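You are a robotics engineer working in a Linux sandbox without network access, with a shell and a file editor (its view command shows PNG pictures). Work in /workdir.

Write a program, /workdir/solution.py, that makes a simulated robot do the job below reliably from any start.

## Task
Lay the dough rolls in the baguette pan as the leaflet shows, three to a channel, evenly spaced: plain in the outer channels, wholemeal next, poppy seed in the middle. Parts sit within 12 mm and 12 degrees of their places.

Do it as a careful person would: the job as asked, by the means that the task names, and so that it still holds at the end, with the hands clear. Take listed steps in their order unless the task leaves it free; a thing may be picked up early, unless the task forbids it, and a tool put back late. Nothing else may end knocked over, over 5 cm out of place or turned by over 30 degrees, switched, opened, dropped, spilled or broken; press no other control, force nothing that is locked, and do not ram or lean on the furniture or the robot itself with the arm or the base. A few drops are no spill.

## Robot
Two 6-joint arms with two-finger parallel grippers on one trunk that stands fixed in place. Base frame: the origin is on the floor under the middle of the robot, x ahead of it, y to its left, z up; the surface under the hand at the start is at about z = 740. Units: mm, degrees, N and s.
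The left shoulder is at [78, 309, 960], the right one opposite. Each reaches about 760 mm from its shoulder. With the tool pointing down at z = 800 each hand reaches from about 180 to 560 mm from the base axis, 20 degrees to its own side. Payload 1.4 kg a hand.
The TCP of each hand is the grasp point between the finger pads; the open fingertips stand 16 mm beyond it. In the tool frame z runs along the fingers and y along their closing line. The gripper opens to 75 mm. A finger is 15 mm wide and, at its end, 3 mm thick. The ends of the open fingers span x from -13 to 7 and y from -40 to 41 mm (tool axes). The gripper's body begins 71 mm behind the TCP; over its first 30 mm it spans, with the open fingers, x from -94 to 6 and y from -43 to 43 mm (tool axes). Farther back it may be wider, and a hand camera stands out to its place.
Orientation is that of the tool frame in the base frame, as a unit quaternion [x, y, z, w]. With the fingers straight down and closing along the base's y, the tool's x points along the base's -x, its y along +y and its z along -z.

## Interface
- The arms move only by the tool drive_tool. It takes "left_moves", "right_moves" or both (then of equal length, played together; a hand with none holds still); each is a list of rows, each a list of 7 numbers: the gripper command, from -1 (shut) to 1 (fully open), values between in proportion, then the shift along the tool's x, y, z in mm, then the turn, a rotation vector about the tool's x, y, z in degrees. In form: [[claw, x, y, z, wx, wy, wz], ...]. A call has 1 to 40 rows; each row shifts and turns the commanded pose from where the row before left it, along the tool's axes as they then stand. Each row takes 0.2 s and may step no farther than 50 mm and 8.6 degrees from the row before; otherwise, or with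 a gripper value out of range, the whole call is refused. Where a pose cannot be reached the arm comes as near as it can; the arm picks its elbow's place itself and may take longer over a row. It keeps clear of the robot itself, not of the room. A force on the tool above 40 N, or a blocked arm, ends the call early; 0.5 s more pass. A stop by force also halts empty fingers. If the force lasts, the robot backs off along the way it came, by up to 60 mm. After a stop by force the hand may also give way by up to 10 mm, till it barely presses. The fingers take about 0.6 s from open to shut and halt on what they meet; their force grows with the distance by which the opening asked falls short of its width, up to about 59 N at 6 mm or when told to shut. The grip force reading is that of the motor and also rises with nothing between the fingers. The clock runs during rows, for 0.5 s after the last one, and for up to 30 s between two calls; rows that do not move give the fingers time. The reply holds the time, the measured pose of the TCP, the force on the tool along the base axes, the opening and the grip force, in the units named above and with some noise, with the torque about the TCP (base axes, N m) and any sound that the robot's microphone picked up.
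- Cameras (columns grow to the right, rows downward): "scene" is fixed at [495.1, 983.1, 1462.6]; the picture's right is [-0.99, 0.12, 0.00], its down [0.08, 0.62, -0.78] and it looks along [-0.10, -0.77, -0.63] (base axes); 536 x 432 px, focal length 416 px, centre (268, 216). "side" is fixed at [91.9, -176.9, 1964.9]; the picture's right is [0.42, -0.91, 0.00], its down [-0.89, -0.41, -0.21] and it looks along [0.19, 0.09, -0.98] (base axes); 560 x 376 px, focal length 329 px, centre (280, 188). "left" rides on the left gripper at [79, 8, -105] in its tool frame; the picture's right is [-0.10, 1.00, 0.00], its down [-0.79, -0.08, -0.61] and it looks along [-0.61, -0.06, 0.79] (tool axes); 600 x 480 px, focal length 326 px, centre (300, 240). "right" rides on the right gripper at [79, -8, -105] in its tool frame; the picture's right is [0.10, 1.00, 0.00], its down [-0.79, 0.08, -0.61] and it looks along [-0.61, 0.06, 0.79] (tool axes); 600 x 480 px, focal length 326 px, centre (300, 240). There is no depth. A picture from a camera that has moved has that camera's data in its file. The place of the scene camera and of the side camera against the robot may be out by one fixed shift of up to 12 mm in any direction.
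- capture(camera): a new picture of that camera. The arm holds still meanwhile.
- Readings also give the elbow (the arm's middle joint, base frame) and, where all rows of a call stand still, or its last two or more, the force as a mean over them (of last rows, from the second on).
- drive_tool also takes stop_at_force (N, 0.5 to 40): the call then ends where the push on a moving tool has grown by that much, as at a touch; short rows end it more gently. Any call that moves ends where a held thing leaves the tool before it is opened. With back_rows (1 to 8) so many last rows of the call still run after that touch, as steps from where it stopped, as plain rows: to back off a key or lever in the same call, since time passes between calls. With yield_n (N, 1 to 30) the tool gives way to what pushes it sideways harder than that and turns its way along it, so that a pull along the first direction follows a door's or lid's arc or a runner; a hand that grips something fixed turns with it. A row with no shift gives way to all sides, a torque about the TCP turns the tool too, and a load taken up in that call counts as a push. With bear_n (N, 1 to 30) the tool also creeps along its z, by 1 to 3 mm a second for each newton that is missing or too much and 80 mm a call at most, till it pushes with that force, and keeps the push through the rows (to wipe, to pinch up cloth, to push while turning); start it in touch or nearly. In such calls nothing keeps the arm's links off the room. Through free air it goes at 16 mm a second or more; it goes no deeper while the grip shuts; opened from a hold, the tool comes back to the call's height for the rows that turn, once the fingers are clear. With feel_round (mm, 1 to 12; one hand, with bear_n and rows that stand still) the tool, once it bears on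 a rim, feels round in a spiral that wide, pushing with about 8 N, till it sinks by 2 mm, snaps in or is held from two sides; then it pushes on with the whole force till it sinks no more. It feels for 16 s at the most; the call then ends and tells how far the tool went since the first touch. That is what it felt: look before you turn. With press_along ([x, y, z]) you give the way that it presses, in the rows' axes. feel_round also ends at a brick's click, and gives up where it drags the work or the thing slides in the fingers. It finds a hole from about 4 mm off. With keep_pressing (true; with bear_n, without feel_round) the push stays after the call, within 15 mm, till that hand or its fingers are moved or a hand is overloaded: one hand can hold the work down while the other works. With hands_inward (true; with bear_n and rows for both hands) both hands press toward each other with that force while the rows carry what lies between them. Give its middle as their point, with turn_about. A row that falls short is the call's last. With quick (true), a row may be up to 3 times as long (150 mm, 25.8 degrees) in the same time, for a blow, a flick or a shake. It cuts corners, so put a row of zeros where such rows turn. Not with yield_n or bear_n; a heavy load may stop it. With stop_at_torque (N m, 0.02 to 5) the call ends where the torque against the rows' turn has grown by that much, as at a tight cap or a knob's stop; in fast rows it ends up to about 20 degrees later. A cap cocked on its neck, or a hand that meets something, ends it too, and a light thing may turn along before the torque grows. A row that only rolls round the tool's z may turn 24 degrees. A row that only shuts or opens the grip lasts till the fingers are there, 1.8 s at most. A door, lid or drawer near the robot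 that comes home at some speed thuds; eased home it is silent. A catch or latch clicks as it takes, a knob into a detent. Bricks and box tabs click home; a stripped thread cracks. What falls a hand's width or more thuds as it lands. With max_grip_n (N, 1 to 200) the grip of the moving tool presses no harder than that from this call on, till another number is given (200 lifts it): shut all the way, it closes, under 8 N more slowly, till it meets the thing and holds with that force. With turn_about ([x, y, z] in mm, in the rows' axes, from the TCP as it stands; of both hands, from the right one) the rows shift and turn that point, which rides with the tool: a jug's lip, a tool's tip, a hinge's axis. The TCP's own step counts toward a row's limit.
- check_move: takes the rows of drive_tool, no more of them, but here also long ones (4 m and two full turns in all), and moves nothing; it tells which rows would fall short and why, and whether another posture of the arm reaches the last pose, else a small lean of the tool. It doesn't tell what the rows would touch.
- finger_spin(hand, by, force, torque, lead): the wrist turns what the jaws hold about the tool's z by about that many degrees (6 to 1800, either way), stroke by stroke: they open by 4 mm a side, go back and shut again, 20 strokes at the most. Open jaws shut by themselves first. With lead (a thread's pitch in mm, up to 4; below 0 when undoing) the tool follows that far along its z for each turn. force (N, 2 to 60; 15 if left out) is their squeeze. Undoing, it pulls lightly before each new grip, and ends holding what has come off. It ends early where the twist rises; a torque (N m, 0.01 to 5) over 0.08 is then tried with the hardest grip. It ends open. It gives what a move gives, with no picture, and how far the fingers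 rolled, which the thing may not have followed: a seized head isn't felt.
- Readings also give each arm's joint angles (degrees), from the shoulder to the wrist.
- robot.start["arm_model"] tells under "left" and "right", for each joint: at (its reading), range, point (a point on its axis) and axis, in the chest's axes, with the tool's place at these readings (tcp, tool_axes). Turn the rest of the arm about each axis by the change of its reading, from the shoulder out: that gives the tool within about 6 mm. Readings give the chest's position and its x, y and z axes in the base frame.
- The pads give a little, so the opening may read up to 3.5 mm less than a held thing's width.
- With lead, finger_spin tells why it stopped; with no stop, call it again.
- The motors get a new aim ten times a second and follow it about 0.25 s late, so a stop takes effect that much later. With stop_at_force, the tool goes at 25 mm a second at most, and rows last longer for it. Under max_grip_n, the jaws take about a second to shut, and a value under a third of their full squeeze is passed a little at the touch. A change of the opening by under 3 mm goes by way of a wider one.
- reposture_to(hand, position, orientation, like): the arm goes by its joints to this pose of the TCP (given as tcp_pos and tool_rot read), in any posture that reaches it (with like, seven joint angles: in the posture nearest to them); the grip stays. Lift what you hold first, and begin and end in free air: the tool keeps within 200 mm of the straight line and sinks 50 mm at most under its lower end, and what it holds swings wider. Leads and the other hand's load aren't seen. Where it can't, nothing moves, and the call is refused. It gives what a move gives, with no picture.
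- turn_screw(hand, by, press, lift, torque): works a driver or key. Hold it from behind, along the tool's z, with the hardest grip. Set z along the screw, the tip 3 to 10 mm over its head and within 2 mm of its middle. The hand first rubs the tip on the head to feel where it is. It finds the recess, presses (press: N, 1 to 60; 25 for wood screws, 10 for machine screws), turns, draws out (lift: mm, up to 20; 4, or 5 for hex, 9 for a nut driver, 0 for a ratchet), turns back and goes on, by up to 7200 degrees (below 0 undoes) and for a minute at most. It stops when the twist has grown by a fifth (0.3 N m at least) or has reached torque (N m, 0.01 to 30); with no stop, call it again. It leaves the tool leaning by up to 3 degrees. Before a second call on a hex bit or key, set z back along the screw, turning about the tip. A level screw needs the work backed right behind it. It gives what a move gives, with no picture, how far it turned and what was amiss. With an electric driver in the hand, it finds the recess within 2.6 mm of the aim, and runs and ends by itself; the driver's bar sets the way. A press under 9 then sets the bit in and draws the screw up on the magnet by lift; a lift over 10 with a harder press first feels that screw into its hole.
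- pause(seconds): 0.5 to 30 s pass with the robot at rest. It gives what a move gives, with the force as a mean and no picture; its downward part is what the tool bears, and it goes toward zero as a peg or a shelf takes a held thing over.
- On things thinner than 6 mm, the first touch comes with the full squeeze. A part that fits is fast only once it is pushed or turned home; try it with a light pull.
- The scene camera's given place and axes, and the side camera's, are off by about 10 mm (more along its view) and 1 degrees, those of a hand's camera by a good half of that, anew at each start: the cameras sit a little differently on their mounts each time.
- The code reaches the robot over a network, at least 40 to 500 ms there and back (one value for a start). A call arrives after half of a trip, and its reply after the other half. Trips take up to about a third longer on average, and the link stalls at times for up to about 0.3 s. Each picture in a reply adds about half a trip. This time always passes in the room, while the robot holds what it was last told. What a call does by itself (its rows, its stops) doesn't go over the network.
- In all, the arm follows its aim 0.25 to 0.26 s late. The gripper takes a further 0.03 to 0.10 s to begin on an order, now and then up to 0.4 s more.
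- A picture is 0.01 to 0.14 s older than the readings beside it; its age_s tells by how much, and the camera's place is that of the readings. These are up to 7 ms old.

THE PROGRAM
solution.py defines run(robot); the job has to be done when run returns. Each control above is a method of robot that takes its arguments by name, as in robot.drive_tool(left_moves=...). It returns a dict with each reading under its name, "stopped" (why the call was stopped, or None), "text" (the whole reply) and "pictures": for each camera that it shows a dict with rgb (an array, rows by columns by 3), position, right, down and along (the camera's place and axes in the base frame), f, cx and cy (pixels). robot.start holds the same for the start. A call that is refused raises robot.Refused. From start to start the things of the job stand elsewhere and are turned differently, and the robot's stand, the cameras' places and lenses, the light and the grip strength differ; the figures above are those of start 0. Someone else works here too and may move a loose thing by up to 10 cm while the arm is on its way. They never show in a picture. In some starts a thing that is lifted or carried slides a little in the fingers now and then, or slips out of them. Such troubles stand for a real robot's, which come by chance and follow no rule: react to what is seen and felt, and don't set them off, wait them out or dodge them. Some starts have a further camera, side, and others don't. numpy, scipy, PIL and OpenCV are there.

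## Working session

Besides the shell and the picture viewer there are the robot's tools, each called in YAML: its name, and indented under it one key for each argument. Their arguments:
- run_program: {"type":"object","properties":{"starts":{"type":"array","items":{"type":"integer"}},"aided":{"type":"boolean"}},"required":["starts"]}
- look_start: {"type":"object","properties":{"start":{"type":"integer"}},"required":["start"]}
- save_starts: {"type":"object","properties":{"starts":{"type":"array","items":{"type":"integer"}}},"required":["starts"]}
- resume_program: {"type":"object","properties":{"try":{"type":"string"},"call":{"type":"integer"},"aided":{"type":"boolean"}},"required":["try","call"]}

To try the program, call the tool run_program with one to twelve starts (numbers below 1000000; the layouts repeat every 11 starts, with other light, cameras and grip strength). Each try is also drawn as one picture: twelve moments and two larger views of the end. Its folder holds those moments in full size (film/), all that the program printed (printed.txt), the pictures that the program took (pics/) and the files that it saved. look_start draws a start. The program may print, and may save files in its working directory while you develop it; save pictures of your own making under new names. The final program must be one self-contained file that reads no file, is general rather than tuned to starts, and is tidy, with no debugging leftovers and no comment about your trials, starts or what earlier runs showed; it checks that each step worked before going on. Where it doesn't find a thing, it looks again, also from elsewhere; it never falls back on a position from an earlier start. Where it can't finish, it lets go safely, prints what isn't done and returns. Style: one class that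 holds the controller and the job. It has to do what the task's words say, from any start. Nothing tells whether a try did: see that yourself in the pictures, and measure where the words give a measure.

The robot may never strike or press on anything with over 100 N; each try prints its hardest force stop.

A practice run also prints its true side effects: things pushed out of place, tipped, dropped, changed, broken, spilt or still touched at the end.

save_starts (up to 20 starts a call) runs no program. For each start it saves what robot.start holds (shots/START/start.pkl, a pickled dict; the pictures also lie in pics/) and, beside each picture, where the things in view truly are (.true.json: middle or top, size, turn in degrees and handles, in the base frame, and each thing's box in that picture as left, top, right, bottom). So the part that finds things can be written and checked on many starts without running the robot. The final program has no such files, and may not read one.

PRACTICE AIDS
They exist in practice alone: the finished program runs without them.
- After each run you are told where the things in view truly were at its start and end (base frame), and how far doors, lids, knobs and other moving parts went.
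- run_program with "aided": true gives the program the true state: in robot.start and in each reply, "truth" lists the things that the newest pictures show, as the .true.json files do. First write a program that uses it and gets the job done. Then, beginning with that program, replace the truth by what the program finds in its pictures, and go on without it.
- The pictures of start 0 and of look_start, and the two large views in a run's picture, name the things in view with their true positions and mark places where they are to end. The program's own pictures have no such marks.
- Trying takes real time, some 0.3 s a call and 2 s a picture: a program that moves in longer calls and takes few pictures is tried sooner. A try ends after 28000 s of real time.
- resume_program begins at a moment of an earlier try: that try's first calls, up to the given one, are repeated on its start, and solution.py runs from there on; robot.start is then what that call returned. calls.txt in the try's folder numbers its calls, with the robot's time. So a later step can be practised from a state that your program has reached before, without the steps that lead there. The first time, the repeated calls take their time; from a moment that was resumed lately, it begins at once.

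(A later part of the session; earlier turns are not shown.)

```bash
cd /workdir && cat src/c2.py
```

```text
    # ---- Measuring outlines in a hand camera's picture.

    def view_from(self, hand, picture):
        arm, view = self.arms[hand], view_of(picture)
        view.hand, view.joints, view.gap = hand, read_joints(hand, self.reply), self.reply[hand + "_finger_gap"]
        view.blocks, view.measured = list(arm.blocks), []
        view.fingers, view.finger_pieces = arm.fingers, finger_pieces(view.gap)
        view.hand_mask = np.zeros(view.rgb.shape[:2], np.uint8)
        cover(view, np.linalg.inv(arm.mount), [gripper_body(view.gap), *view.finger_pieces], view.hand_mask)
        grey = np.median(view.rgb[view.hand_mask > 0], axis=0) + 15
        view.rgb, view.grey = view.rgb * np.clip(grey.mean() / grey, 0.88, 1.12).astype(np.float32), grey.mean()
        view.hand_mask = cv2.dilate(view.hand_mask, np.ones((15, 15)))
        view.free = cv2.distanceTransform(np.pad(1 - view.hand_mask, 1), cv2.DIST_L2, 3)[1:-1, 1:-1]
        self.last_view = view
        return view

    def things(self):
        return [thing for thing in (self.pan, *self.boards.values(), *self.rolls) if thing]

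    def lying(self, but=None):
        return without(self.rolls, [but] + [arm.held for arm in self.arms.values()])

    def sight(self, view, wanted):
        """For the things wanted, the visible stretches of their outlines and how they move with the estimate."""
        arm = self.arms[view.hand]
        errors = self.mean[view.blocks] + NUDGES
        from_tool = np.linalg.inv(arm.mount @ pose_from(errors[:, MOUNT]))
        from_room = from_tool @ np.linalg.inv(true_tool(view.hand, view.joints, errors))
        view.eye = np.linalg.inv(from_room[0])
        hidden = np.zeros(view.rgb.shape[:2], np.uint8)
        cover(view, from_tool[0], [gripper_body(view.gap)], hidden)
        layers = {"fingers": 0, "platform": 2e3, "pan": 3e3, "board": 4e3}
        platform = SimpleNamespace(kind="platform", block=0)

        def distance(thing):
            middle = self.mean[thing.block, :3]
            return layers.get(thing.kind, 1 if thing is arm.held else
                              np.linalg.norm(middle - view.eye[:3, 3]) - 3 * np.clip(middle[Z] - TABLE - 27, 0, 25))

        things = sorted([view.fingers, platform, *without(self.things(), wanted), *without(wanted, [view.fingers])],
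                        key=distance)
        sights, last = [], max(map(distance, wanted))
        for thing in things:
            if distance(thing) > last or thing.kind in KINDS and distance(thing) > 650:
                continue
            if thing is platform:
                cover(view, from_room[0], [grid(PLATFORM[:, X], span(PLATFORM[1, Y]), PLATFORM[:, Z])], hidden)
                continue
            columns, poses = np.add.outer(6 * np.array(view.blocks), np.arange(6)).ravel(), from_tool
            pieces = view.finger_pieces if thing is view.fingers else thing.pieces
            if thing is not view.fingers:
                own = pose_from(self.mean[thing.block] + NUDGES[:7, 0])
                frames = from_tool if thing is arm.held else from_room
                poses = np.r_[frames @ own[0], frames[0] @ own[1:]]
                columns = np.r_[columns, 6 * thing.block + np.arange(6)]
            if without([thing], wanted):
                cover(view, poses[0], pieces, hidden)
                continue
            points, pixels, normals, free = outline(view, poses[0], pieces, hidden, 2.0 + (thing.kind in layers))
            free &= np.linalg.norm(carry(poses[0], points), axis=1) < (700 if thing.kind in layers else 560)
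            if thing.kind in KINDS and thing is not arm.held and self.pan:
                to_pan = np.linalg.inv(self.pose_of(self.pan))
                free &= ~behind_pan(carry(to_pan @ own[0], points), (to_pan @ view.eye)[:3, 3])
                free &= ~behind_leaflet(self.leaflet, carry(own[0], points), view.eye[:3, 3])
            if free.sum() < 4:
                continue
            across = (project(view, carry(poses, points[free])) * normals[free, 2]).sum(-1)
            effects = np.zeros((free.sum(), self.mean.size))
            effects[:, columns] = (across[1:] - across[0]).T / 1e-4
            sights.append(SimpleNamespace(thing=thing, points=points[free], pixels=pixels[free], normals=normals[free],
                                          effects=effects, share=free.mean(), range=np.linalg.norm(poses[0, :3, 3])))
        return sights

    def align(self, view, things, searches=()):
        """Updates the estimate by the outlines of things, after a wide search for each group in `searches`."""
        prior, root = self.mean.copy(), np.linalg.cholesky(self.cov)
        error, known = np.zeros(len(root)), np.eye(len(root))
        for group in searches:
            sights = self.sight(view, group) if group else []
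            if not sights:
                continue
            doubt = np.linalg.inv(np.linalg.cholesky(known)).T
            effects = np.concatenate([s.effects for s in sights]) @ root
            reach = int(np.clip(3.5 * np.sqrt(((effects @ doubt) ** 2).sum(1).mean()), 6, 70))
            scores = np.concatenate([edge_scores(view, s.thing.kind, s.pixels, s.normals, reach) for s in sights])
            error += doubt @ likeliest_shift(scores, effects @ doubt, self.rng)
            known += effects.T @ effects / len(effects) / 2.0 ** 2
            self.mean = prior + (root @ error).reshape(-1, 6)
        for spread in (4.0, 2.5, 2.0, 1.5) if searches else (2.5, 2.0, 1.5):
            sights = self.sight(view, things) if things else []
            if not sights:
                self.mean = prior
                return []
            for s in sights:
                scores = edge_scores(view, s.thing.kind, s.pixels, s.normals, int(2 * spread) + 4)
                s.misses, s.strengths = nearest_edges(scores, spread)
            effects = np.concatenate([s.effects for s in sights]) @ root
            misses = np.concatenate([s.misses for s in sights])
            trust = np.concatenate([np.clip(s.strengths - 0.3, 0, 1) / EDGE_NOISE[s.thing.kind] ** 2 for s in sights])
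            aims, left = misses + effects @ error, misses
            for _ in range(3):
                weights = trust / (1 + (left / (spread / 2)) ** 2) ** 2
                known = np.eye(len(root)) + effects.T @ (effects * weights[:, None])
                error = np.linalg.solve(known, effects.T @ (weights * aims))
                left = aims - effects @ error
            self.mean = prior + (root @ error).reshape(-1, 6)
        self.cov = root @ np.linalg.solve(known, root.T)
        self.cov = (self.cov + self.cov.T) / 2
        for s, part in zip(sights, np.split(left, np.cumsum([len(s.misses) for s in sights]))):
            s.misses = part
            s.found = (np.abs(part) < max(1.5, 300 / s.range)) & (s.strengths > 0.45)
        return sights

    def measure(self, view, but=None):
        """Aligns all that a view has not been used for yet, and checks that the rolls are where they were."""
        things = without([view.fingers, *self.things()], [*view.measured, but])
        alone = [thing for thing in things if thing is view.fingers or thing is self.arms[view.hand].held]
        searches = [] if view.measured else [[thing] for thing in alone] + [without(things, alone)]
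        sights = self.align(view, things, searches)
        view.measured += things
        for sight in sights:
            if not without([sight.thing], self.lying()) and len(sight.found) >= 18 and sight.range < 450:
                self.review(view, sight)
        return sights

    def fit_roll(self, view, roll, laid=False):
        """Fits a roll to a view; if its outline is only partly found, also as slim as it looks lying on its side.

        One that has been laid in the pan stays level and upright."""
        start, fits = (self.mean, self.cov), []
        _, y, z, _ = np.linalg.inv(self.level_pose(roll)) @ view.eye[:, 3]
        for tilt, handicap in ((self.mean[roll.block, TILT], 0), (np.arctan2(-y, z) + np.pi / 2, 0.08)):
            self.mean, self.cov = (values.copy() for values in start)
            self.mean[roll.block, TILT] = tilt
            self.shift_onto_edges([view], roll, spreads([5, 5, 2.5 * (not laid)], [4, 3.5 * (not laid), 0]), 20)
            sight = next(iter(self.align(view, [roll])), None)
            fits.append((sight.found.mean() - handicap if sight else 0, sight, self.mean, self.cov))
            if laid or not 0.4 < fits[-1][0] < 0.85:
                break
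        _, sight, self.mean, self.cov = max(fits, key=lambda fit: fit[0])
        return sight

    def refit(self, view, sight, laid):
        """Seeks a roll's outline near where it was not found, then farther off; returns the share found in the end."""
        roll, found, mean, cov = sight.thing, sight.found.mean(), self.mean.copy(), self.cov.copy()
        for wide in (False,) if laid or found > 0.6 else (False, True):
            self.loosen(roll, spreads([8, 8, 3 * (not laid)], [5, 4 * (not laid), 0]))
            if wide:
                self.loosen(roll, spreads([14, 14, 0], [9, 0, 0]))
                reach = int(np.clip(30 * view.focal / sight.range, 25, 70))
                self.shift_onto_edges([view], roll, spreads([11, 11, 0], [11, 0, 0]), reach)
            anew = self.fit_roll(view, roll, laid)
            share, now = (anew.share, anew.found.mean()) if anew else (0, 0)
            enough = max(np.interp(share, [0.3, 0.55], [0.94, 0.8]), found + 0.2, 0.88 * wide)
            if share > (0.55 if laid else 0.3) and now > enough and (not wide or self.stands_out(view, roll)):
                _, across, _, turn, _, _ = step_between(pose_from(mean[roll.block]), self.pose_of(roll))
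                if roll.belief is not None and (abs(turn) > 10 or abs(across) > 3 and not laid):
                    roll.belief = np.maximum(roll.belief, roll.belief.max() - 3)
                return now
            self.mean, self.cov = mean.copy(), cov.copy()
        return found

    def stands_out(self, view, roll):
        """Whether a view shows a roll of the right kind where this one has been fitted, and no other that is known."""
        pose = self.pose_of(roll)
        return kind_seen(view, pose) == roll.kind and all(
            roll_gap(pose, self.pose_of(other)) > -9 for other in self.lying(but=roll))

    def review(self, view, sight):
        """Fits a roll anew if its outline was not found; doubts it if that fails, and drops it in a good view.

        Outlines show less well in the pan, so a roll that was laid there is given up less soon."""
        roll, found = sight.thing, sight.found.mean()
        upright = roll.belief is not None and self.ready(roll)
        laid = upright and self.in_pan(roll)
        if found < (0.6 if laid else 0.75):
            found = self.refit(view, sight, laid)
        kind = kind_seen(view, self.pose_of(roll), sure=True)
        if kind:
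            roll.votes = min(roll.votes + 1, 4) if kind == roll.kind else roll.votes - 3
        absent = found < 0.3 or roll.votes < 0 and kind not in (None, roll.kind)
        roll.doubted = absent or found < (0.4 if roll.kind == "poppy" else 0.55)
        good_view = sight.share > 0.75 and sight.range < 330
        roll.strikes = (roll.strikes + good_view) * roll.doubted
        if good_view and roll.strikes >= (3 if laid and not absent else 1):
            self.lose(roll, self.mean[roll.block, :3].copy(), upright)

    def drop_doubles(self):
        """Drops a roll that has turned out to be in the very place of one that was known before."""
        rolls = self.lying()
        for index, roll in enumerate(rolls):
            if any(roll_gap(self.pose_of(roll), self.pose_of(other)) < -20 for other in rolls[:index]):
                self.lose(roll, self.mean[roll.block, :3].copy(), False)

    def lose(self, roll, point, upright):
        """Drops a roll that is not where it was thought to be, to be looked for round a point."""
        roll.last_at, roll.last_yaw, roll.was_upright = point, self.mean[roll.block, YAW], upright
        self.forget(roll)
        if self.pan and roll.belief is not None:
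            self.lost.append(roll)
            self.suspect(roll)

    def suspect(self, roll):
        """Notes where a lost roll may lie. One that was never handled may have been seen by mistake."""
        roll.unseen = 0.1 + 5 * self.around(roll.last_at) if roll.tries else 0.5 * self.around(roll.last_at)

    def around(self, point):
        return np.exp(-0.5 * (np.linalg.norm((self.spots() - point)[:, :2], axis=1) / 90) ** 2)

    def recognise(self, roll):
        """Takes a newly found roll for the nearest one of its kind that was lost."""
        def distance(old):
            return np.linalg.norm(old.last_at - self.mean[roll.block, :3]) if old.kind == roll.kind else np.inf

        old = min(self.lost, key=distance, default=None)
        if old and distance(old) < 140:
            self.lost = without(self.lost, [old])
            roll.tries, roll.looks, roll.was_upright = old.tries, old.looks * (distance(old) < 25), old.was_upright
            roll.restings, roll.slips = old.restings, old.slips
            turn = wrapped(self.mean[roll.block, YAW] - old.last_yaw)
            if distance(old) < 7 and abs(wrapped(turn, np.pi)) < 6 * DEG:
                roll.old_belief = np.roll(old.belief[::-1], 1) if abs(turn) > np.pi / 2 else old.belief

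    def discover(self, view):
        """Adds the rolls that a view shows and that are not known yet; a dropped one may lie on top of others."""
        def apart(poses, roll):
            return poses[shared_length(poses, self.pose_of(roll)) < (0.4 if piled else 0.05)]

        piled = any(old.tries for old in self.lost) or self.searches > MOST_SEARCHES / 3
        guesses, heights = roll_guesses(view)[:5000], self.pan and self.heights(self.lying() if piled else ())
        for roll in self.lying():
            guesses = apart(guesses, roll)
        for _ in range(12):
            if not len(guesses):
                break
            guess, kind = guesses[0], kind_seen(view, guesses[0])
            guesses = guesses[np.abs(guesses - guess)[:, :2].dot([60, 0, 0, 1]).max(1) > 9]
            if kind is None:
                continue
            values = values_of(guess)
            if self.pan:
                z, values[PITCH], _ = resting(heights, *values[[X, Y, YAW]])
                ray = view.eye[:3, 3] - values[:3]
                values[:3] += ray * (z - values[Z]) / ray[Z]
            roll = self.new_thing(kind, values, spreads([50, 50, 6], [20, 5, 0.01]),
                                  tries=0, slips=0, restings=0, looks=0, strikes=0, votes=0,
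                                  belief=None, old_belief=None, doubted=False, was_upright=False)
            state = self.mean.copy(), self.cov.copy()
            sight = self.fit_roll(view, roll)
            if sight and whole_outline(sight) and self.stands_out(view, roll):
                roll.doubted = sight.found.mean() < 0.85 or not kind_seen(view, self.pose_of(roll), sure=True)
                self.recognise(roll)
                self.rolls.append(roll)
                view.measured.append(roll)
                guesses = apart(guesses, roll)
            else:
                self.mean, self.cov = state
                self.forget(roll)

    def in_pan(self, roll):
        return over_pan((np.linalg.inv(self.pose_of(self.pan)) @ self.pose_of(roll))[:3, 3])

    def rest_of(self, roll):
        return resting(self.heights(self.lying(but=roll)), *self.mean[roll.block, [X, Y, YAW]])

    def judge_tilts(self, view, undisturbed=False):
        """Lets new rolls rest on what is under them, and weighs how each roll in a view is turned about its axis."""
        for roll in self.lying():
            if roll.belief is None:
                z, pitch, even = self.rest_of(roll)
                laid = even and (roll.was_upright or undisturbed and z > TABLE + ROLL_FLAT + 3)
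                roll.belief = tilt_prior(0, DEG, 0.03 if laid else 0.75 if even else 0.9)
                if roll.old_belief is not None:
                    roll.belief = np.log(0.7 * chances(roll.old_belief) + 0.3 * chances(roll.belief))
                self.observe(self.entries(roll.block, [Z, PITCH]), [z + (not laid), pitch],
                             [0.6, 0.6 * DEG] if laid else [1.3, 2 * DEG] if even else [3, 4 * DEG])
        on_flat = [roll for roll in self.lying() if not self.in_pan(roll)]
        for s in self.sight(view, on_flat) if on_flat else []:
            if s.share > 0.5 and s.range < 400 and not s.thing.doubted:
                s.thing.belief = (np.maximum(s.thing.belief, s.thing.belief.max() - 9)
                                  + tilt_evidence(view, s, self.mean[s.thing.block, YAW:]))
        for roll in self.lying():
            if roll.tries >= RIGHTING_TRIES:
                roll.belief = tilt_prior(0, DEG, 0.01)
            self.mean[roll.block, TILT] = TILTS[roll.belief.argmax()]

    def shift_onto_edges(self, views, thing, spread, reach):
        """Moves one thing, by about this spread, to where its outline best fits these views.

        Returns how distinct the edges there are that fix its distance from the robot."""
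        sights = [(view, s) for view in views for s in self.sight(view, [thing])]
        if not sights:
            return 0.0
        scores = np.concatenate([edge_scores(view, thing.kind, s.pixels, s.normals, reach) for view, s in sights])
        effects = np.concatenate([s.effects[:, 6 * thing.block:][:, :6] for _, s in sights])
        step = spread * likeliest_shift(scores, effects * spread, self.rng)
        self.mean[thing.block] += step
        nearness = np.exp(-0.5 * ((np.arange(-reach, reach + 1) - (effects @ step)[:, None]) / 3) ** 2)
        telling = effects[:, X] ** 2 / ((effects[:, :2] ** 2).sum(1) + 1e-9) + 1e-6
        return np.average((scores * nearness).max(1), weights=telling)

    def find_outline(self, views, thing):
        """Finds the pan or a board near where it is thought to be, trying several distances from the robot."""
        start, fits = self.mean[thing.block].copy(), []
        self.shift_onto_edges(views, thing, spreads([25, 25, 0], [3, 0, 0]), 70)
        rough = self.mean[thing.block].copy()
        for x in start[X] + span(42, 7):
            self.mean[thing.block] = np.r_[x, rough[1:]]
            self.shift_onto_edges(views, thing, spreads([6, 6, 0], [0.8, 0, 0]), 18)
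            fit = self.shift_onto_edges(views, thing, spreads([2.5, 2.5, 0], [0.3, 0, 0]), 10)
            fits.append((fit, self.mean[thing.block].copy()))
        self.set_block(thing.block, max(fits, key=lambda option: option[0])[1], spreads([5, 5, 0.1], [1, 0.01, 0.01]))

    def map_table(self, views):
        """Builds the picture of the table anew from views of both hands; False if they do not agree on the pan."""
        for thing in self.things():
            self.forget(thing)
        self.pan, self.boards = None, {}
        for view in views:
            view.blocks[DRIFT] = self.new_block(np.zeros(6), ARM_SPREADS[DRIFT])
        pans = [self.map_side([view for view in views if view.hand == hand]) for hand in SIDES]
        agreed = all(pans) and np.abs(step_between(*map(self.pose_of, pans))).max() < 45
        if agreed:
            left, right = (self.entries(pan.block, [X, Y, YAW]) for pan in pans)
            self.observe(left - right, 0, [0.3, 0.3, 0.03 * DEG])
            self.leaflet = self.pose_of(self.pan) @ shift(LEAFLET_FOOT)
            self.forget(pans[0])
            for roll in self.rolls:
                roll.doubted |= self.in_pan(roll)
            for view in views:
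                self.judge_tilts(view, undisturbed=True)
        else:
            self.pan = None
        self.free_blocks += [view.blocks[DRIFT] for view in views]
        return agreed

    def map_side(self, views):
        """Finds the rolls, the board and the pan in one hand's views; returns the pan, or None."""
        self.pan, hand = None, views[0].hand
        self.find_mount(views)
        for view in views:
            self.measure(view)
            self.discover(view)
        place = find_pan(views)
        if place is None:
            return None
        self.pan = self.new_thing("pan", values_of(shift(-10) @ place), 1)
        self.find_outline(views, self.pan)
        beside = self.pose_of(self.pan) @ shift(*np.array(BOARD_BESIDE_PAN) * [1, SIDES[hand]])
        self.boards[hand] = self.new_thing("board", values_of(beside), 1)
        self.find_outline(views, self.boards[hand])
        self.leaflet = self.pose_of(self.pan) @ shift(LEAFLET_FOOT)
        for view in views:
            self.measure(view)
        self.start_over(views)
        return self.pan

    def find_mount(self, views):
        """Finds how a hand's camera sits on its mount, from where the fingers show in all its views."""
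        fingers = views[0].fingers
        self.mean[fingers.block] = 0
        for scale, reach in ((1.0, 40), (0.4, 14), (0.15, 6)):
            self.shift_onto_edges(views, fingers, ARM_SPREADS[MOUNT] * scale, reach)
        self.set_block(fingers.block, self.mean[fingers.block], spreads(1.3, 0.5))

    def start_over(self, views):
        """Aligns one hand's views once more, so that a wrong first match in one of them does not stay.

        The pan comes last and is found in all views at once, as a single one may take other lines for its rim."""
        hand = views[0].hand
        for view in views:
            view.measured = []
            for part in (OFFSET, FLEX, DRIFT, FOOT):
                self.set_block(view.blocks[part], self.mean[view.blocks[part]] * (part != DRIFT), ARM_SPREADS[part])
        self.trust_readings(hand)
        board = self.boards[hand].block
        self.set_block(board, self.mean[board], spreads([12, 12, 0.1], [2, 0.01, 0.01]))
        for roll in self.rolls:
            if self.nearer_hand(self.pose_of(roll)) == hand:
                x, y, _, yaw, _, _ = self.mean[roll.block]
                z, pitch, _ = resting(self.heights(), x, y, yaw)
                self.set_block(roll.block, [x, y, z, yaw, pitch, 0], spreads([10, 10, 3], [3, 4, 0.01]))
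        for view in views:
            self.measure(view, but=self.pan)
        self.find_outline(views, self.pan)
        for view in views:
            self.measure(view)
```

```bash
cd /workdir && cat src/c3.py src/c4.py
```

```text
    # ---- Moving.

    def send(self, hand, rows):
        """Plays rows; False if they were cut short. The grip is limited only for a roll, as that slows the fingers."""
        force = GRIP_FORCE if self.arms[hand].held or self.arms[hand].gap == 0 else 200
        for first in range(0, len(rows), 40):
            self.reply = self.robot.drive_tool(**{hand + "_moves": rows[first:first + 40]}, max_grip_n=force)
            halted = SIDES if self.reply["stopped"] else [hand] * ("out of reach" in self.reply["text"])
            for name in halted:
                self.stay(name)
            if halted:
                return False
        return True

    def stay(self, hand):
        """Makes the arm's present pose its aim, which is not known after rows that were cut short."""
        self.arms[hand].aim = read_joints(hand, self.reply)
        position, orientation, like = (list(self.reply[f"{hand}_{name}"])
                                       for name in ("tcp_pos", "tool_rot", "joint angles"))
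        with suppress(self.robot.Refused):
            self.reply = self.robot.reposture_to(hand=hand, position=position, orientation=orientation, like=like)

    def drive(self, hand, goals, stride=45.0, rest=2):
        """Moves through these readings of the joints, aiming each joint ahead by what its friction holds it back."""
        if joint_margin(np.array(goals)).min() < 0:
            return False
        arm, now = self.arms[hand], read_joints(hand, self.reply)
        path, lead = [arm.aim], arm.aim - now
        for goal in goals:
            way, play = goal - now, joint_play(goal)
            goes_on = (lead * np.sign(way) > 0.6 * play) & (np.abs(lead) < 1.5 * play) & (np.abs(way).max() < 15 * DEG)
            stays = (np.abs(way) < 0.06 * DEG) & (np.abs(lead) < 1.5 * play)
            lead = np.where(goes_on | stays, lead, play * np.sign(way) * (0.8 + 0.2 * ramp(np.abs(way), 0, DEG)))
            path.append(goal + lead)
            now, arm.heading = goal, np.where(stays, arm.heading, np.sign(way))
        return self.aim_along(hand, path, stride, rest)

    def aim_along(self, hand, path, stride, rest=2):
        claw, self.arms[hand].aim = self.arms[hand].gap / 37.5 - 1, path[-1]
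        rest += 6 * (np.array(path)[:, ELBOW].min() < STEADY_ELBOW)
        return self.send(hand, rows_along(hand, path, claw, stride) + [[claw, 0, 0, 0, 0, 0, 0]] * rest)

    def set_gap(self, hand, gap):
        self.arms[hand].gap = gap
        self.send(hand, [[gap / 37.5 - 1, 0, 0, 0, 0, 0, 0]] * 2)
        return self.reply[hand + "_finger_gap"]

    def line(self, hand, pose, stride=20.0):
        """Moves the tool straight to a pose."""
        start = self.tool(hand)
        count = int(np.linalg.norm(pose[:3, 3] - start[:3, 3]) / 20) + 1
        goals = self.joints_for(hand, np.array([blend(start, pose, (i + 1) / count) for i in range(count)]))
        return self.drive(hand, goals, stride)

    def miss(self, hand, pose):
        return np.linalg.norm(self.tool(hand)[:3, 3] - pose[:3, 3])

    def trim(self, hand, pose):
        """Makes up for a small miss. The elbow, being inexact, stays; other joints turn back only for a real gain."""
        arm, now = self.arms[hand], read_joints(hand, self.reply)
        effects = (self.tool(hand, now + DEG * np.eye(6)) - self.tool(hand))[:, :3, 3].T
        miss, options = (pose - self.tool(hand))[:3, 3], []
        for swing, shoulder, wrist in product((0, 1), repeat=3):
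            used = effects * [swing, shoulder, 0, wrist, 0, 0]
            step = np.linalg.solve(used.T @ used + 0.6 * np.eye(6), used.T @ miss)
            slack = 1.6 * joint_play(now) / DEG * np.sign(step) * (step * arm.heading < 0)
            cost = np.sum((miss - used @ step) ** 2) + 0.6 * step @ step + np.sum((0.08 * effects * slack) ** 2)
            options.append((cost, step + slack))
        step = min(options, key=lambda option: option[0])[1]
        arm.heading = np.where(step, np.sign(step), arm.heading)
        return self.aim_along(hand, [arm.aim, arm.aim + step * DEG], 10)

    def ease_to(self, hand, pose, slide=0.0, short=7.0):
        """Comes down to a pose along the fingers; whether it got there, or at most so much short of it.

        With a slide, the fingers touch down so far above the pose and stay pressing lightly."""
        end, (x, y, z, *_) = shift(z=slide) @ pose, step_between(pose, self.tool(hand))
        if np.hypot(x, y) > 7:
            self.line(hand, pose @ shift(z=min(z, -30)))
        if not (self.line(hand, pose @ shift(z=-9 - slide), 14) and self.line(hand, shift(z=-3 * (slide > 1)) @ pose, 8)):
            return False
        if slide > 1:
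            end[Z, 3] = min(end[Z, 3], self.tool(hand)[Z, 3])
        for _ in range(3):
            if 1.6 + slide / 2 < self.miss(hand, end) < 16 and not self.trim(hand, end):
                return False
        return self.miss(hand, end) < 9 and step_between(end, self.tool(hand))[Z] > -short

    def back_off(self, hand):
        """Draws the hand back along its fingers, or straight up where that is out of reach."""
        tool = self.tool(hand)
        for pose in (tool @ shift(z=-HOVER), shift(z=HOVER) @ tool, tool @ shift(z=-HOVER / 2)):
            if joint_margin(self.joints_for(hand, pose)) > 0:
                return self.line(hand, pose)
        return False

    def obstacles(self, rolls, width=3):
        return cv2.dilate(self.heights(rolls), np.ones((width, width)))

    def body_room(self, hand, joints, points):
        """How much nearer to the robot's body the hand may come at these readings, truly and as its guard sees it."""
        guarded = off_platform(carry(forward(hand, joints), points[..., :3])) - GUARD_MARGIN
        true = off_platform(carry(self.tool(hand, joints), points[..., :3])) - 3
        return np.minimum(np.where(points[..., 3] >= 0, guarded, np.inf), true).min(-1)

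    def room(self, hand, joints, points, heights):
        return np.minimum(room_above(heights, self.tool(hand, joints), points), self.body_room(hand, joints, points))

    def hand_points(self, hand):
        arm = self.arms[hand]
        points = gripper_points(max(arm.gap, self.reply[hand + "_finger_gap"]))
        if arm.held:
            skin = carry(self.pose_of(arm.held), roll_skin(span(78, 9))[:, ::8].reshape(-1, 3))
            points = np.r_[points, np.c_[skin, np.full(len(skin), -0.1)]]
        return points

    def travel(self, hand, goal):
        """Goes to a posture by the lowest way that is clear of everything, with the other arm parked."""
        for other in without(SIDES, [hand]):
            self.park(other)
        return self.swing_to(hand, goal)

    def park(self, hand):
        goal = PARK * [SIDES[hand], 1, 1, 1, 1, 1]
        if np.abs(read_joints(hand, self.reply) - goal).max() > 8 * DEG:
            self.swing_to(hand, goal)

    def swing_to(self, hand, goal):
        now, stride = read_joints(hand, self.reply), 35 if self.arms[hand].held else 48
        if joint_margin(goal) < 0:
            return False
        if self.pan is None:
            return self.drive(hand, [goal], stride)
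        heights = self.obstacles(self.lying(), 9)
        points, best = self.hand_points(hand), (-np.inf, None)
        wanted = min(18, self.room(hand, np.array([now, goal]), points, heights).min() - 1)
        middle = inverse(hand, station(hand, 10, 330, 1010, 8, 0))
        ways = [[]] + [[end + share * (middle - end) * [0, 1, 1, 1, 1, 0] for end in (now, goal)]
                       for share in (0.2, 0.4, 0.7, 1.0)]
        for way in ways + [[middle], [ways[-1][0], middle, ways[-1][1]]]:
            path = [now, *way, goal]
            joints = np.concatenate([np.linspace(a, b, 14) for a, b in zip(path, path[1:])])
            room = self.room(hand, joints, points, heights).min()
            best = max(best, (room, path[1:]), key=lambda option: option[0])
            if room >= wanted:
                break
        return self.drive(hand, best[1], stride, rest=3)

    # ---- Looking.

    def snap(self, hand):
        return self.view_from(hand, self.robot.capture(camera=hand)["pictures"][hand])

    def survey(self):
        """Looks over the table with both hands and maps it; once more, from farther round, if that fails."""
        for turn in (0, -18, 18):
            views = []
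            for hand in SIDES:
                for swing, *rest, gap in STATIONS:
                    self.arms[hand].gap = gap
                    self.travel(hand, inverse(hand, station(hand, swing + turn, *rest)))
                    views.append(self.snap(hand))
            if self.map_table(views):
                # A roll is overlooked most easily on the bare table beyond the pan and the boards.
                self.unseen = np.where(np.abs(SPOTS[:, Y]) > PAN_HALF[Y] - 40, 0.5, 0.1) + (SPOTS[:, X] > PAN_HALF[X])
                for view in views:
                    self.tick_off(view)
                return True
        return False

    def look(self, hand, search=False):
        """Takes a picture and brings everything in line with it; rolls that have moved are looked for anew."""
        view, known = self.snap(hand), len(self.rolls)
        self.drift(hand, view.joints)
        view.sights = self.measure(view)
        self.drop_doubles()
        if search or len(self.rolls) < known or self.missing():
            self.discover(view)
            self.tick_off(view)
        self.judge_tilts(view)
        return view

    def spots(self):
        return carry(self.pose_of(self.pan), SPOTS)

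    def sight_quality(self, view, eyes, points, radius, steep=(0.4, 0.85)):
        """How good a sight, from 0 to 1, a camera like this view's has from these poses of a ball round each point."""
        seen = carry(np.linalg.inv(eyes), points)
        ranges, above = np.linalg.norm(seen, axis=-1), eyes[..., None, Z, 3] - points[:, Z]
        clear = (sample(view.free, project(view, seen)) * ranges / view.focal > radius) & (seen[..., Z] > 60)
        clear &= ~behind_leaflet(self.leaflet, points, eyes[..., :3, 3])
        return clear * ramp(ranges, 500, 300) * ramp(above / ranges, *steep)

    def tick_off(self, view):
        for search in (self, *self.lost):
            search.unseen *= 1 - 0.85 * self.sight_quality(view, view.eye, self.spots(), 70)

    def look_from_best(self, merit_of, hands=SIDES, search=False):
        """Looks from the posture whose camera pose has the highest merit; False if none has any."""
        heights, options = self.obstacles(self.lying(), 15), []
        for hand in hands:
            arm, now = self.arms[hand], read_joints(hand, self.reply)
            joints = postures(self.rng)
            merits = merit_of(arm.open_view, self.tool(hand, joints) @ arm.mount)
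            merits = merits / (1 + 0.1 * np.abs(joints - now).max(1))
            order = np.argsort(-merits)[:300]
            order = order[self.room(hand, joints[order], gripper_points(75), heights) > 22]
            options += [(merits[i], hand, joints[i]) for i in order[:1] if merits[i] > 0]
        if options:
            _, hand, joints = max(options, key=lambda option: option[0])
            self.arms[hand].gap = 75.0
            self.travel(hand, joints)
            self.look(hand, search)
        return bool(options)

    def missing(self):
        """The kinds of which fewer rolls are known than the pan takes."""
        return [kind for kind in KINDS
                if sum(roll.kind == kind for roll in self.rolls) < len(PLACES_ALONG) * RECIPE.count(kind)]

    def hopes(self):
        """For each spot, how likely it is that a missing roll has been overlooked there."""
        return self.unseen + sum(roll.unseen for roll in self.lost if roll.kind in self.missing())

    def seek_rolls(self):
        weights = np.sqrt(self.hopes())
        drawn = self.rng.choice(len(SPOTS), 220, p=weights / weights.sum())
        points, weights = self.spots()[drawn], weights[drawn]
        self.look_from_best(lambda view, eyes: self.sight_quality(view, eyes, points, 70) @ weights, search=True)

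    def study(self, roll):
        """Looks closely at a roll: from above if it is in doubt, else from where its likely tilts differ most."""
        pose, telling = self.level_pose(roll), telling_sides(roll.belief)
        spine = carry(pose, grid(span(72, 5), [0], [0]))

        def merit_of(view, eyes):
            x, y, z = carry(np.linalg.inv(pose), eyes[:, :3, 3]).T
            nearness = 1 / np.maximum(x ** 2 + y ** 2 + z ** 2, 170 ** 2)
            if roll.doubted:
                return self.sight_quality(view, eyes, spine, 22).min(-1) * z * nearness
            seen = self.sight_quality(view, eyes, spine, 22, steep=(0.25, 0.3)).min(-1) > 0.5
            return seen * np.interp(np.arctan2(-y, z), TILTS, telling) * np.hypot(y, z) * nearness

        roll.looks += 1
        self.look_from_best(merit_of, [self.nearer_hand(pose)])

    def nearer_hand(self, *poses):
        return "left" if sum(pose[Y, 3] for pose in poses) > 0 else "right"
```

```bash
cd /workdir && cat src/c5.py
```

```text
    # ---- Planning.

    def places(self):
        """The places in the pan, in the leaflet's order: channel by channel, from the far side."""
        pan = self.pose_of(self.pan)
        return [SimpleNamespace(number=number, channel=channel, along=along, kind=RECIPE[channel],
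                                pose=pan @ shift((2 - channel) * CHANNEL, along, PAN_FLOOR + ROLL_FLAT) @ spin(Z, np.pi / 2))
                for number, (channel, along) in enumerate(product(range(len(RECIPE)), PLACES_ALONG))]

    def sits_in(self, roll, place, lenient):
        along, across, up, yaw, pitch, _ = values_of(np.linalg.inv(place.pose) @ self.level_pose(roll))
        slack = 1.4 if lenient or roll.tries >= 3 else 1.05
        return (roll.kind == place.kind and np.linalg.norm([along, across, up]) < 8 * slack
                and np.hypot(wrapped(yaw, np.pi), pitch) < 8 * slack * DEG
                and chance_near(roll.belief, 0, 12.5 * DEG) > 0.5)

    def still_to_do(self, lenient=False):
        """The rolls that are not in a place, and the places without their roll."""
        rolls, places = self.lying(), []
        for place in self.places():
            there = [roll for roll in rolls if self.sits_in(roll, place, lenient)][:1]
            rolls = without(rolls, there)
            places += [] if there else [place]
        return rolls, places

    def grips_on(self, hand, roll, heights, depth, least):
        """The ways to take hold of a roll that the arm can reach: tool poses in the roll's level frame, with costs."""
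        along, pitch, lean, flip = grid(np.r_[span(48, 9), -55, 55, -61, 61], span(64, 17) * DEG, span(60, 31) * DEG,
                                        [0, np.pi]).T
        level, gaps = self.level_pose(roll), 2 * ROLL_WIDE * girth(along)
        poses = shift(along) @ spin(X, lean) @ pointing_down(flip, 0, pitch) @ shift(z=depth - FINGERTIP)
        lack = np.maximum(-room_above(heights, level @ poses, fingertips(gaps - PAD_GIVE)), 0)
        shallower = lack / np.maximum(-(level @ poses)[:, Z, Z], 0.1)
        poses = poses @ shift(z=-shallower)
        joints = self.joints_for(hand, level @ poses)
        costs = (slant_cost(level @ poses) + strain_cost(joints) + (along / 24) ** 2 + (shallower / 2.5) ** 2
                 + self.rng.uniform(0, 1.5 * roll.tries + 0.01, len(along)))
        keep = np.isfinite(costs) & (depth - shallower > least)
        return SimpleNamespace(poses=poses[keep], costs=costs[keep], gaps=gaps[keep], depths=depth - shallower[keep])

    def way_in(self, hand, poses, gaps, heights, slides=0.0):
        """The cost of coming down along the fingers to so far above each pose; infinite where there is no room."""
        way, points = poses[:, None] @ shift(z=[0, -12, -26, -45, -HOVER]), gripper_points(np.reshape(gaps, (-1, 1)))
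        way[..., Z, 3] = np.maximum(way[..., Z, 3], (poses[:, Z, 3] + slides)[:, None])
        joints = self.joints_for(hand, way)
        reachable, joints = joint_margin(joints).min(1) > DEG, np.nan_to_num(joints)
        rooms, guard = room_above(heights, self.tool(hand, joints), points), self.body_room(hand, joints, points).min(1)
        # On its way the hand may sag by a centimetre.
        costs = (8 * ramp(guard, 10, 0) ** 2 + stretch_cost(joints).mean(1)
                 + 20 * ramp(rooms[:, 2:].min(1), 16, 2))
        return np.where(reachable & (np.minimum(rooms.min(1), guard) > -0.5), costs, np.inf)

    def best_release(self, hand, holds, gap, targets, costs, heights, place):
        """The cheapest way to let go of a roll, held in one of these ways, at one of these targets."""
        hold, target = np.nonzero(np.isfinite(costs))
        poses = targets[target] @ holds[hold]
        costs = costs[hold, target] + slant_cost(poses)
        order = np.argsort(costs)[:6000]
        costs[order] += strain_cost(self.joints_for(hand, poses[order]))
        order = order[np.argsort(costs[order])]
        best, tips = None, fingertips(gap)
        for chunk in np.array_split(order, np.arange(50, 900, 50))[:-1]:
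            chunk = chunk[costs[chunk] < (best.cost if best else np.inf)]
            if not len(chunk):
                break
            drops = np.maximum(-room_above(heights, poses[chunk], tips), 0)
            ways = self.way_in(hand, shift(z=drops + 1 + OPENING / 2) @ poses[chunk], gap + OPENING, heights)
            # Let go above the ground, a roll turns as it runs down a leaning finger or a channel's flank.
            turning = 0.25 + 6 * ramp(np.abs(poses[chunk, Z, Y]), 0.3, 0.6) + 2.5 * bool(place)
            totals = np.where(drops < 11, costs[chunk] + ways + (drops / 4) ** 2 + drops * turning, np.inf)
            i = totals.argmin()
            if totals[i] < (best.cost if best else np.inf):
                best = SimpleNamespace(cost=totals[i], hold=hold[chunk[i]], drop=drops[i], place=place,
                                       pose=shift(z=drops[i]) @ poses[chunk[i]])
        return best

    def targets_for(self, hand, roll, place, holds):
        """Poses for a roll in a place, or on this hand's board if there is none, and their costs for each hold."""
        if place:
            flip, tilt = grid([0, np.pi], span(6, 9) * DEG).T
            targets = place.pose @ spin(Z, flip) @ spin(X, tilt)
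            poses = targets @ holds[:, None]
            # The lower of two leaning fingers keeps the roll up on one flank, from where it will roll back a little.
            lean, facing = poses[..., X, Z] / DEG, -poses[..., Y, X] * (np.sign(place.along) or SIDES[hand])
            return targets, ((targets[:, X, Z] / DEG - 0.3 * lean) / 1.5) ** 2 + (lean / 4.5) ** 2 + 2 * (facing < 0)
        board = self.pose_of(self.boards[hand])
        x, yaw = grid(span(BOARD_HALF[X] - 45, 27), np.arange(12) * np.pi / 6).T
        spots = board @ shift(x, 0, BOARD_TOP + ROLL_FLAT + 1) @ spin(Z, yaw)
        free = np.min([roll_gap(spots, self.pose_of(other)) for other in self.lying(but=roll)] + [x * 0 + 70], axis=0)
        fits = (free > 16) & (np.abs(x) + ROLL_HALF * np.abs(np.cos(yaw)) < BOARD_HALF[X] - 30)
        costs = np.where(fits, ((70 - free) / 20) ** 2 + ((spots[:, X, 3] - HANDY_X) / 70) ** 2 + np.sin(yaw) ** 2, np.inf)
        tilts = TILTS[::2]
        turns = tilts - TILTS[roll.belief.argmax()]
        costs = costs[:, None] + righting_cost(roll.belief, turns) + facing_cost(roll.belief, turns, spots)
        best = np.argsort(costs, axis=0)[:12]
        targets = (spots[best] @ spin(X, tilts)).reshape(-1, 4, 4)
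        return targets, np.tile(np.take_along_axis(costs, best, 0).ravel(), (len(holds), 1))

    def plan(self, roll, place=None, tow=None):
        """The cheapest way to take a roll to a place, to tow it by a given shift, or else to take it to the board."""
        hand = self.nearer_hand(self.pose_of(roll), *([place.pose] if place else []))
        heights, level, tilt = self.obstacles(self.lying(but=roll)), self.level_pose(roll), self.mean[roll.block, TILT]
        depth = SHALLOW + 1.5 * max(roll.slips - 1, 0) + 0.7 * min(self.arms[hand].slips + roll.slips, 2)
        grips = self.grips_on(hand, roll, heights, min(depth, DEEP) if place else DEEP,
                              ENOUGH_TO_LIFT if tow is None else ENOUGH_TO_TOW)
        holds, ground = spin(X, -tilt) @ grips.poses, self.obstacles([])
        if place:
            fitting = (np.abs(grips.poses[:, X, 3]) < 45) & (np.abs(holds[:, Z, Y]) < 0.62)
            outlook = np.where(fitting, slant_cost(holds) + (holds[:, Z, Y] / DEG / 7) ** 2, np.inf)
        elif tow is None:
            turns = span(96, 25) * DEG
            outlook = slant_cost(spin(X, turns)[:, None] @ grips.poses) + righting_cost(roll.belief, turns)[:, None]
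            outlook = np.where(np.abs(grips.poses[:, X, 3]) < 50, outlook.min(0), np.inf)
        else:
            outlook = np.zeros(len(holds))
        order, best = np.argsort(grips.costs + outlook)[:1500], None
        for chunk in np.array_split(order, np.arange(40, len(order), 40)):
            chunk = chunk[grips.costs[chunk] + outlook[chunk] < (best.cost - 1 if best else np.inf)]
            if not len(chunk):
                break
            for spare, extra in ((19, 0), (11, 2)):
                gaps, poses = grips.gaps[chunk] + spare, level @ grips.poses[chunk]
                # Open fingers may come to stand on a channel's flanks or, leaning, on the ground; they slide as they shut.
                leaning = ramp(np.abs(poses[:, Z, Y]), 0.15, 0.5)
                most = 8 if self.in_pan(roll) else 11 * leaning + 6 * (tow is not None)
                slides = np.clip(-room_above(ground, poses, fingertips(gaps)), 0, most)
                ways = self.way_in(hand, poses, gaps, heights, slides) + slides / 4
                clear = np.isfinite(ways)
                if not clear.any():
                    continue
                targets, costs = (self.targets_for(hand, roll, place, holds[chunk[clear]]) if tow is None
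                                  else ((tow @ self.pose_of(roll))[None], 0))
                costs = costs + (grips.costs[chunk] + ways + extra)[clear, None]
                release = self.best_release(hand, holds[chunk[clear]], 34, targets, costs, heights, place)
                if release and (not best or release.cost < best.cost):
                    i = np.flatnonzero(clear)[release.hold]
                    best = SimpleNamespace(hand=hand, roll=roll, place=place, tow=tow, cost=release.cost, gap=gaps[i], release=release.pose,
                                           grip=grips.poses[chunk[i]], depth=grips.depths[chunk[i]], slide=slides[i])
                if clear.all():
                    break
        return best

    def plan_tow(self, roll):
        """A plan to draw a roll nearer, if it lies far out and the way is free."""
        pose = self.pose_of(roll)
        way = (SHOULDER * [1, SIDES[self.nearer_hand(pose)], 1] - pose[:3, 3])[:2]
        tow = shift(*TOW * way / np.linalg.norm(way), BOARD_TOP)
        free = all(roll_gap(tow @ pose, self.pose_of(other)) > 12 for other in self.lying(but=roll))
        return self.plan(roll, tow=tow) if free and np.linalg.norm(way) > HANDY_REACH else None

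    def tilt_known(self, roll):
        """Whether a roll's tilt is sure enough; less will do for one that is in hand or has been handled often."""
        sure = np.interp(roll.tries, [3, 8], [0.92, 0.4]) - 0.12 * bool(without([roll], self.lying()))
        return chance_near(roll.belief, TILTS[roll.belief.argmax()], 9 * DEG) > sure or roll.tries >= RIGHTING_TRIES

    def ready(self, roll):
        """Whether a roll is known to lie near enough to upright to go straight into the pan."""
        return self.tilt_known(roll) and abs(TILTS[roll.belief.argmax()]) < 20 * DEG

    def pairings(self, rolls, places):
        """Which roll goes to which place: each hand on its own side, awkward rolls last, far ones first.

        A roll that has been laid on the middle of a board is in the way there and comes first. One that
        makes no headway waits till the others have made room."""
        costs, stuck = np.full((len(rolls), len(places)), 1e6), []
        for i, roll in enumerate(rolls):
            start = self.pose_of(roll)
            shoulder = SHOULDER * [1, SIDES[self.nearer_hand(start)], 1]
            central = abs(start[X, 3] - HANDY_X) < 150
            stuck.append(roll.tries >= (6 if central else 3) and not self.ready(roll))
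            awkward = not self.ready(roll) or start[X, 3] > 690
            haste = start[X, 3] / 500 + (1 if central and 0 < roll.tries < 6 else -3 * awkward - roll.tries / 2)
            for j, place in enumerate(places):
                stretch = max(np.linalg.norm((place.pose[:3, 3] - shoulder)[:2]) - 500, 0)
                if roll.kind == place.kind:
                    costs[i, j] = (((place.pose - start)[Y, 3] / 100) ** 2 + (stretch / 60) ** 2
                                   + (haste + 40) * place.channel - 50 * (roll_gap(start, place.pose) < -10))
        pairs = sorted(zip(*linear_sum_assignment(costs)), key=lambda pair: (stuck[pair[0]], pair[1]))
        return [(rolls[i], places[j]) for i, j in pairs if costs[i, j] < 1e6]

    def step_for(self, roll, place):
        """The next step in getting a roll to a place: a plan, a roll to study, or None."""
        for other in self.lying(but=roll):
            if roll_gap(place.pose, self.pose_of(other)) < 0 or lies_on(self.pose_of(other), self.pose_of(roll)):
                return self.plan(other) if other.tries < MOST_TRIES else None
        handy = not self.in_pan(roll) and self.mean[roll.block, X] < HANDY_REACH and self.rest_of(roll)[2]
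        if not self.tilt_known(roll) and roll.looks < (MOST_LOOKS if handy else 1):
            return SimpleNamespace(roll=roll, hand=None)
        plans = [self.plan(roll, place)] if self.ready(roll) else [None]
        # A roll that can only be taken at a slant, or out of a channel, is better laid level on the board first.
        if plans[0] and self.in_pan(roll) and roll.tries < 6:
            plans[0].cost += 60
        awkward = not roll.tries and abs(self.mean[roll.block, X] - HANDY_X) > 190
        if (not plans[0] or plans[0].cost > (9 if awkward else 22)) and not (self.ready(roll) and roll.restings >= 2):
            plans.append(self.plan(roll) or self.plan_tow(roll))
            if all(plans):
                plans[1].cost += 25 * bool(roll.tries) - 8 * awkward
        return min(filter(None, plans), key=lambda plan: plan.cost, default=None)

    def next_step(self):
        """The next thing to do for the rolls that are known, or None."""
        for roll in self.rolls:
            if roll.doubted and roll.looks < MOST_LOOKS:
                return SimpleNamespace(roll=roll, hand=None)
        rolls, places = self.still_to_do()
        pairs = self.pairings([roll for roll in rolls if roll.tries < MOST_TRIES], places)
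        steps = (self.step_for(*pair) for pair in pairs)
        studies = (SimpleNamespace(roll=roll, hand=None) for roll, _ in pairs if roll.looks < MOST_LOOKS)
        return next(filter(None, steps), None) or next(studies, None)
```

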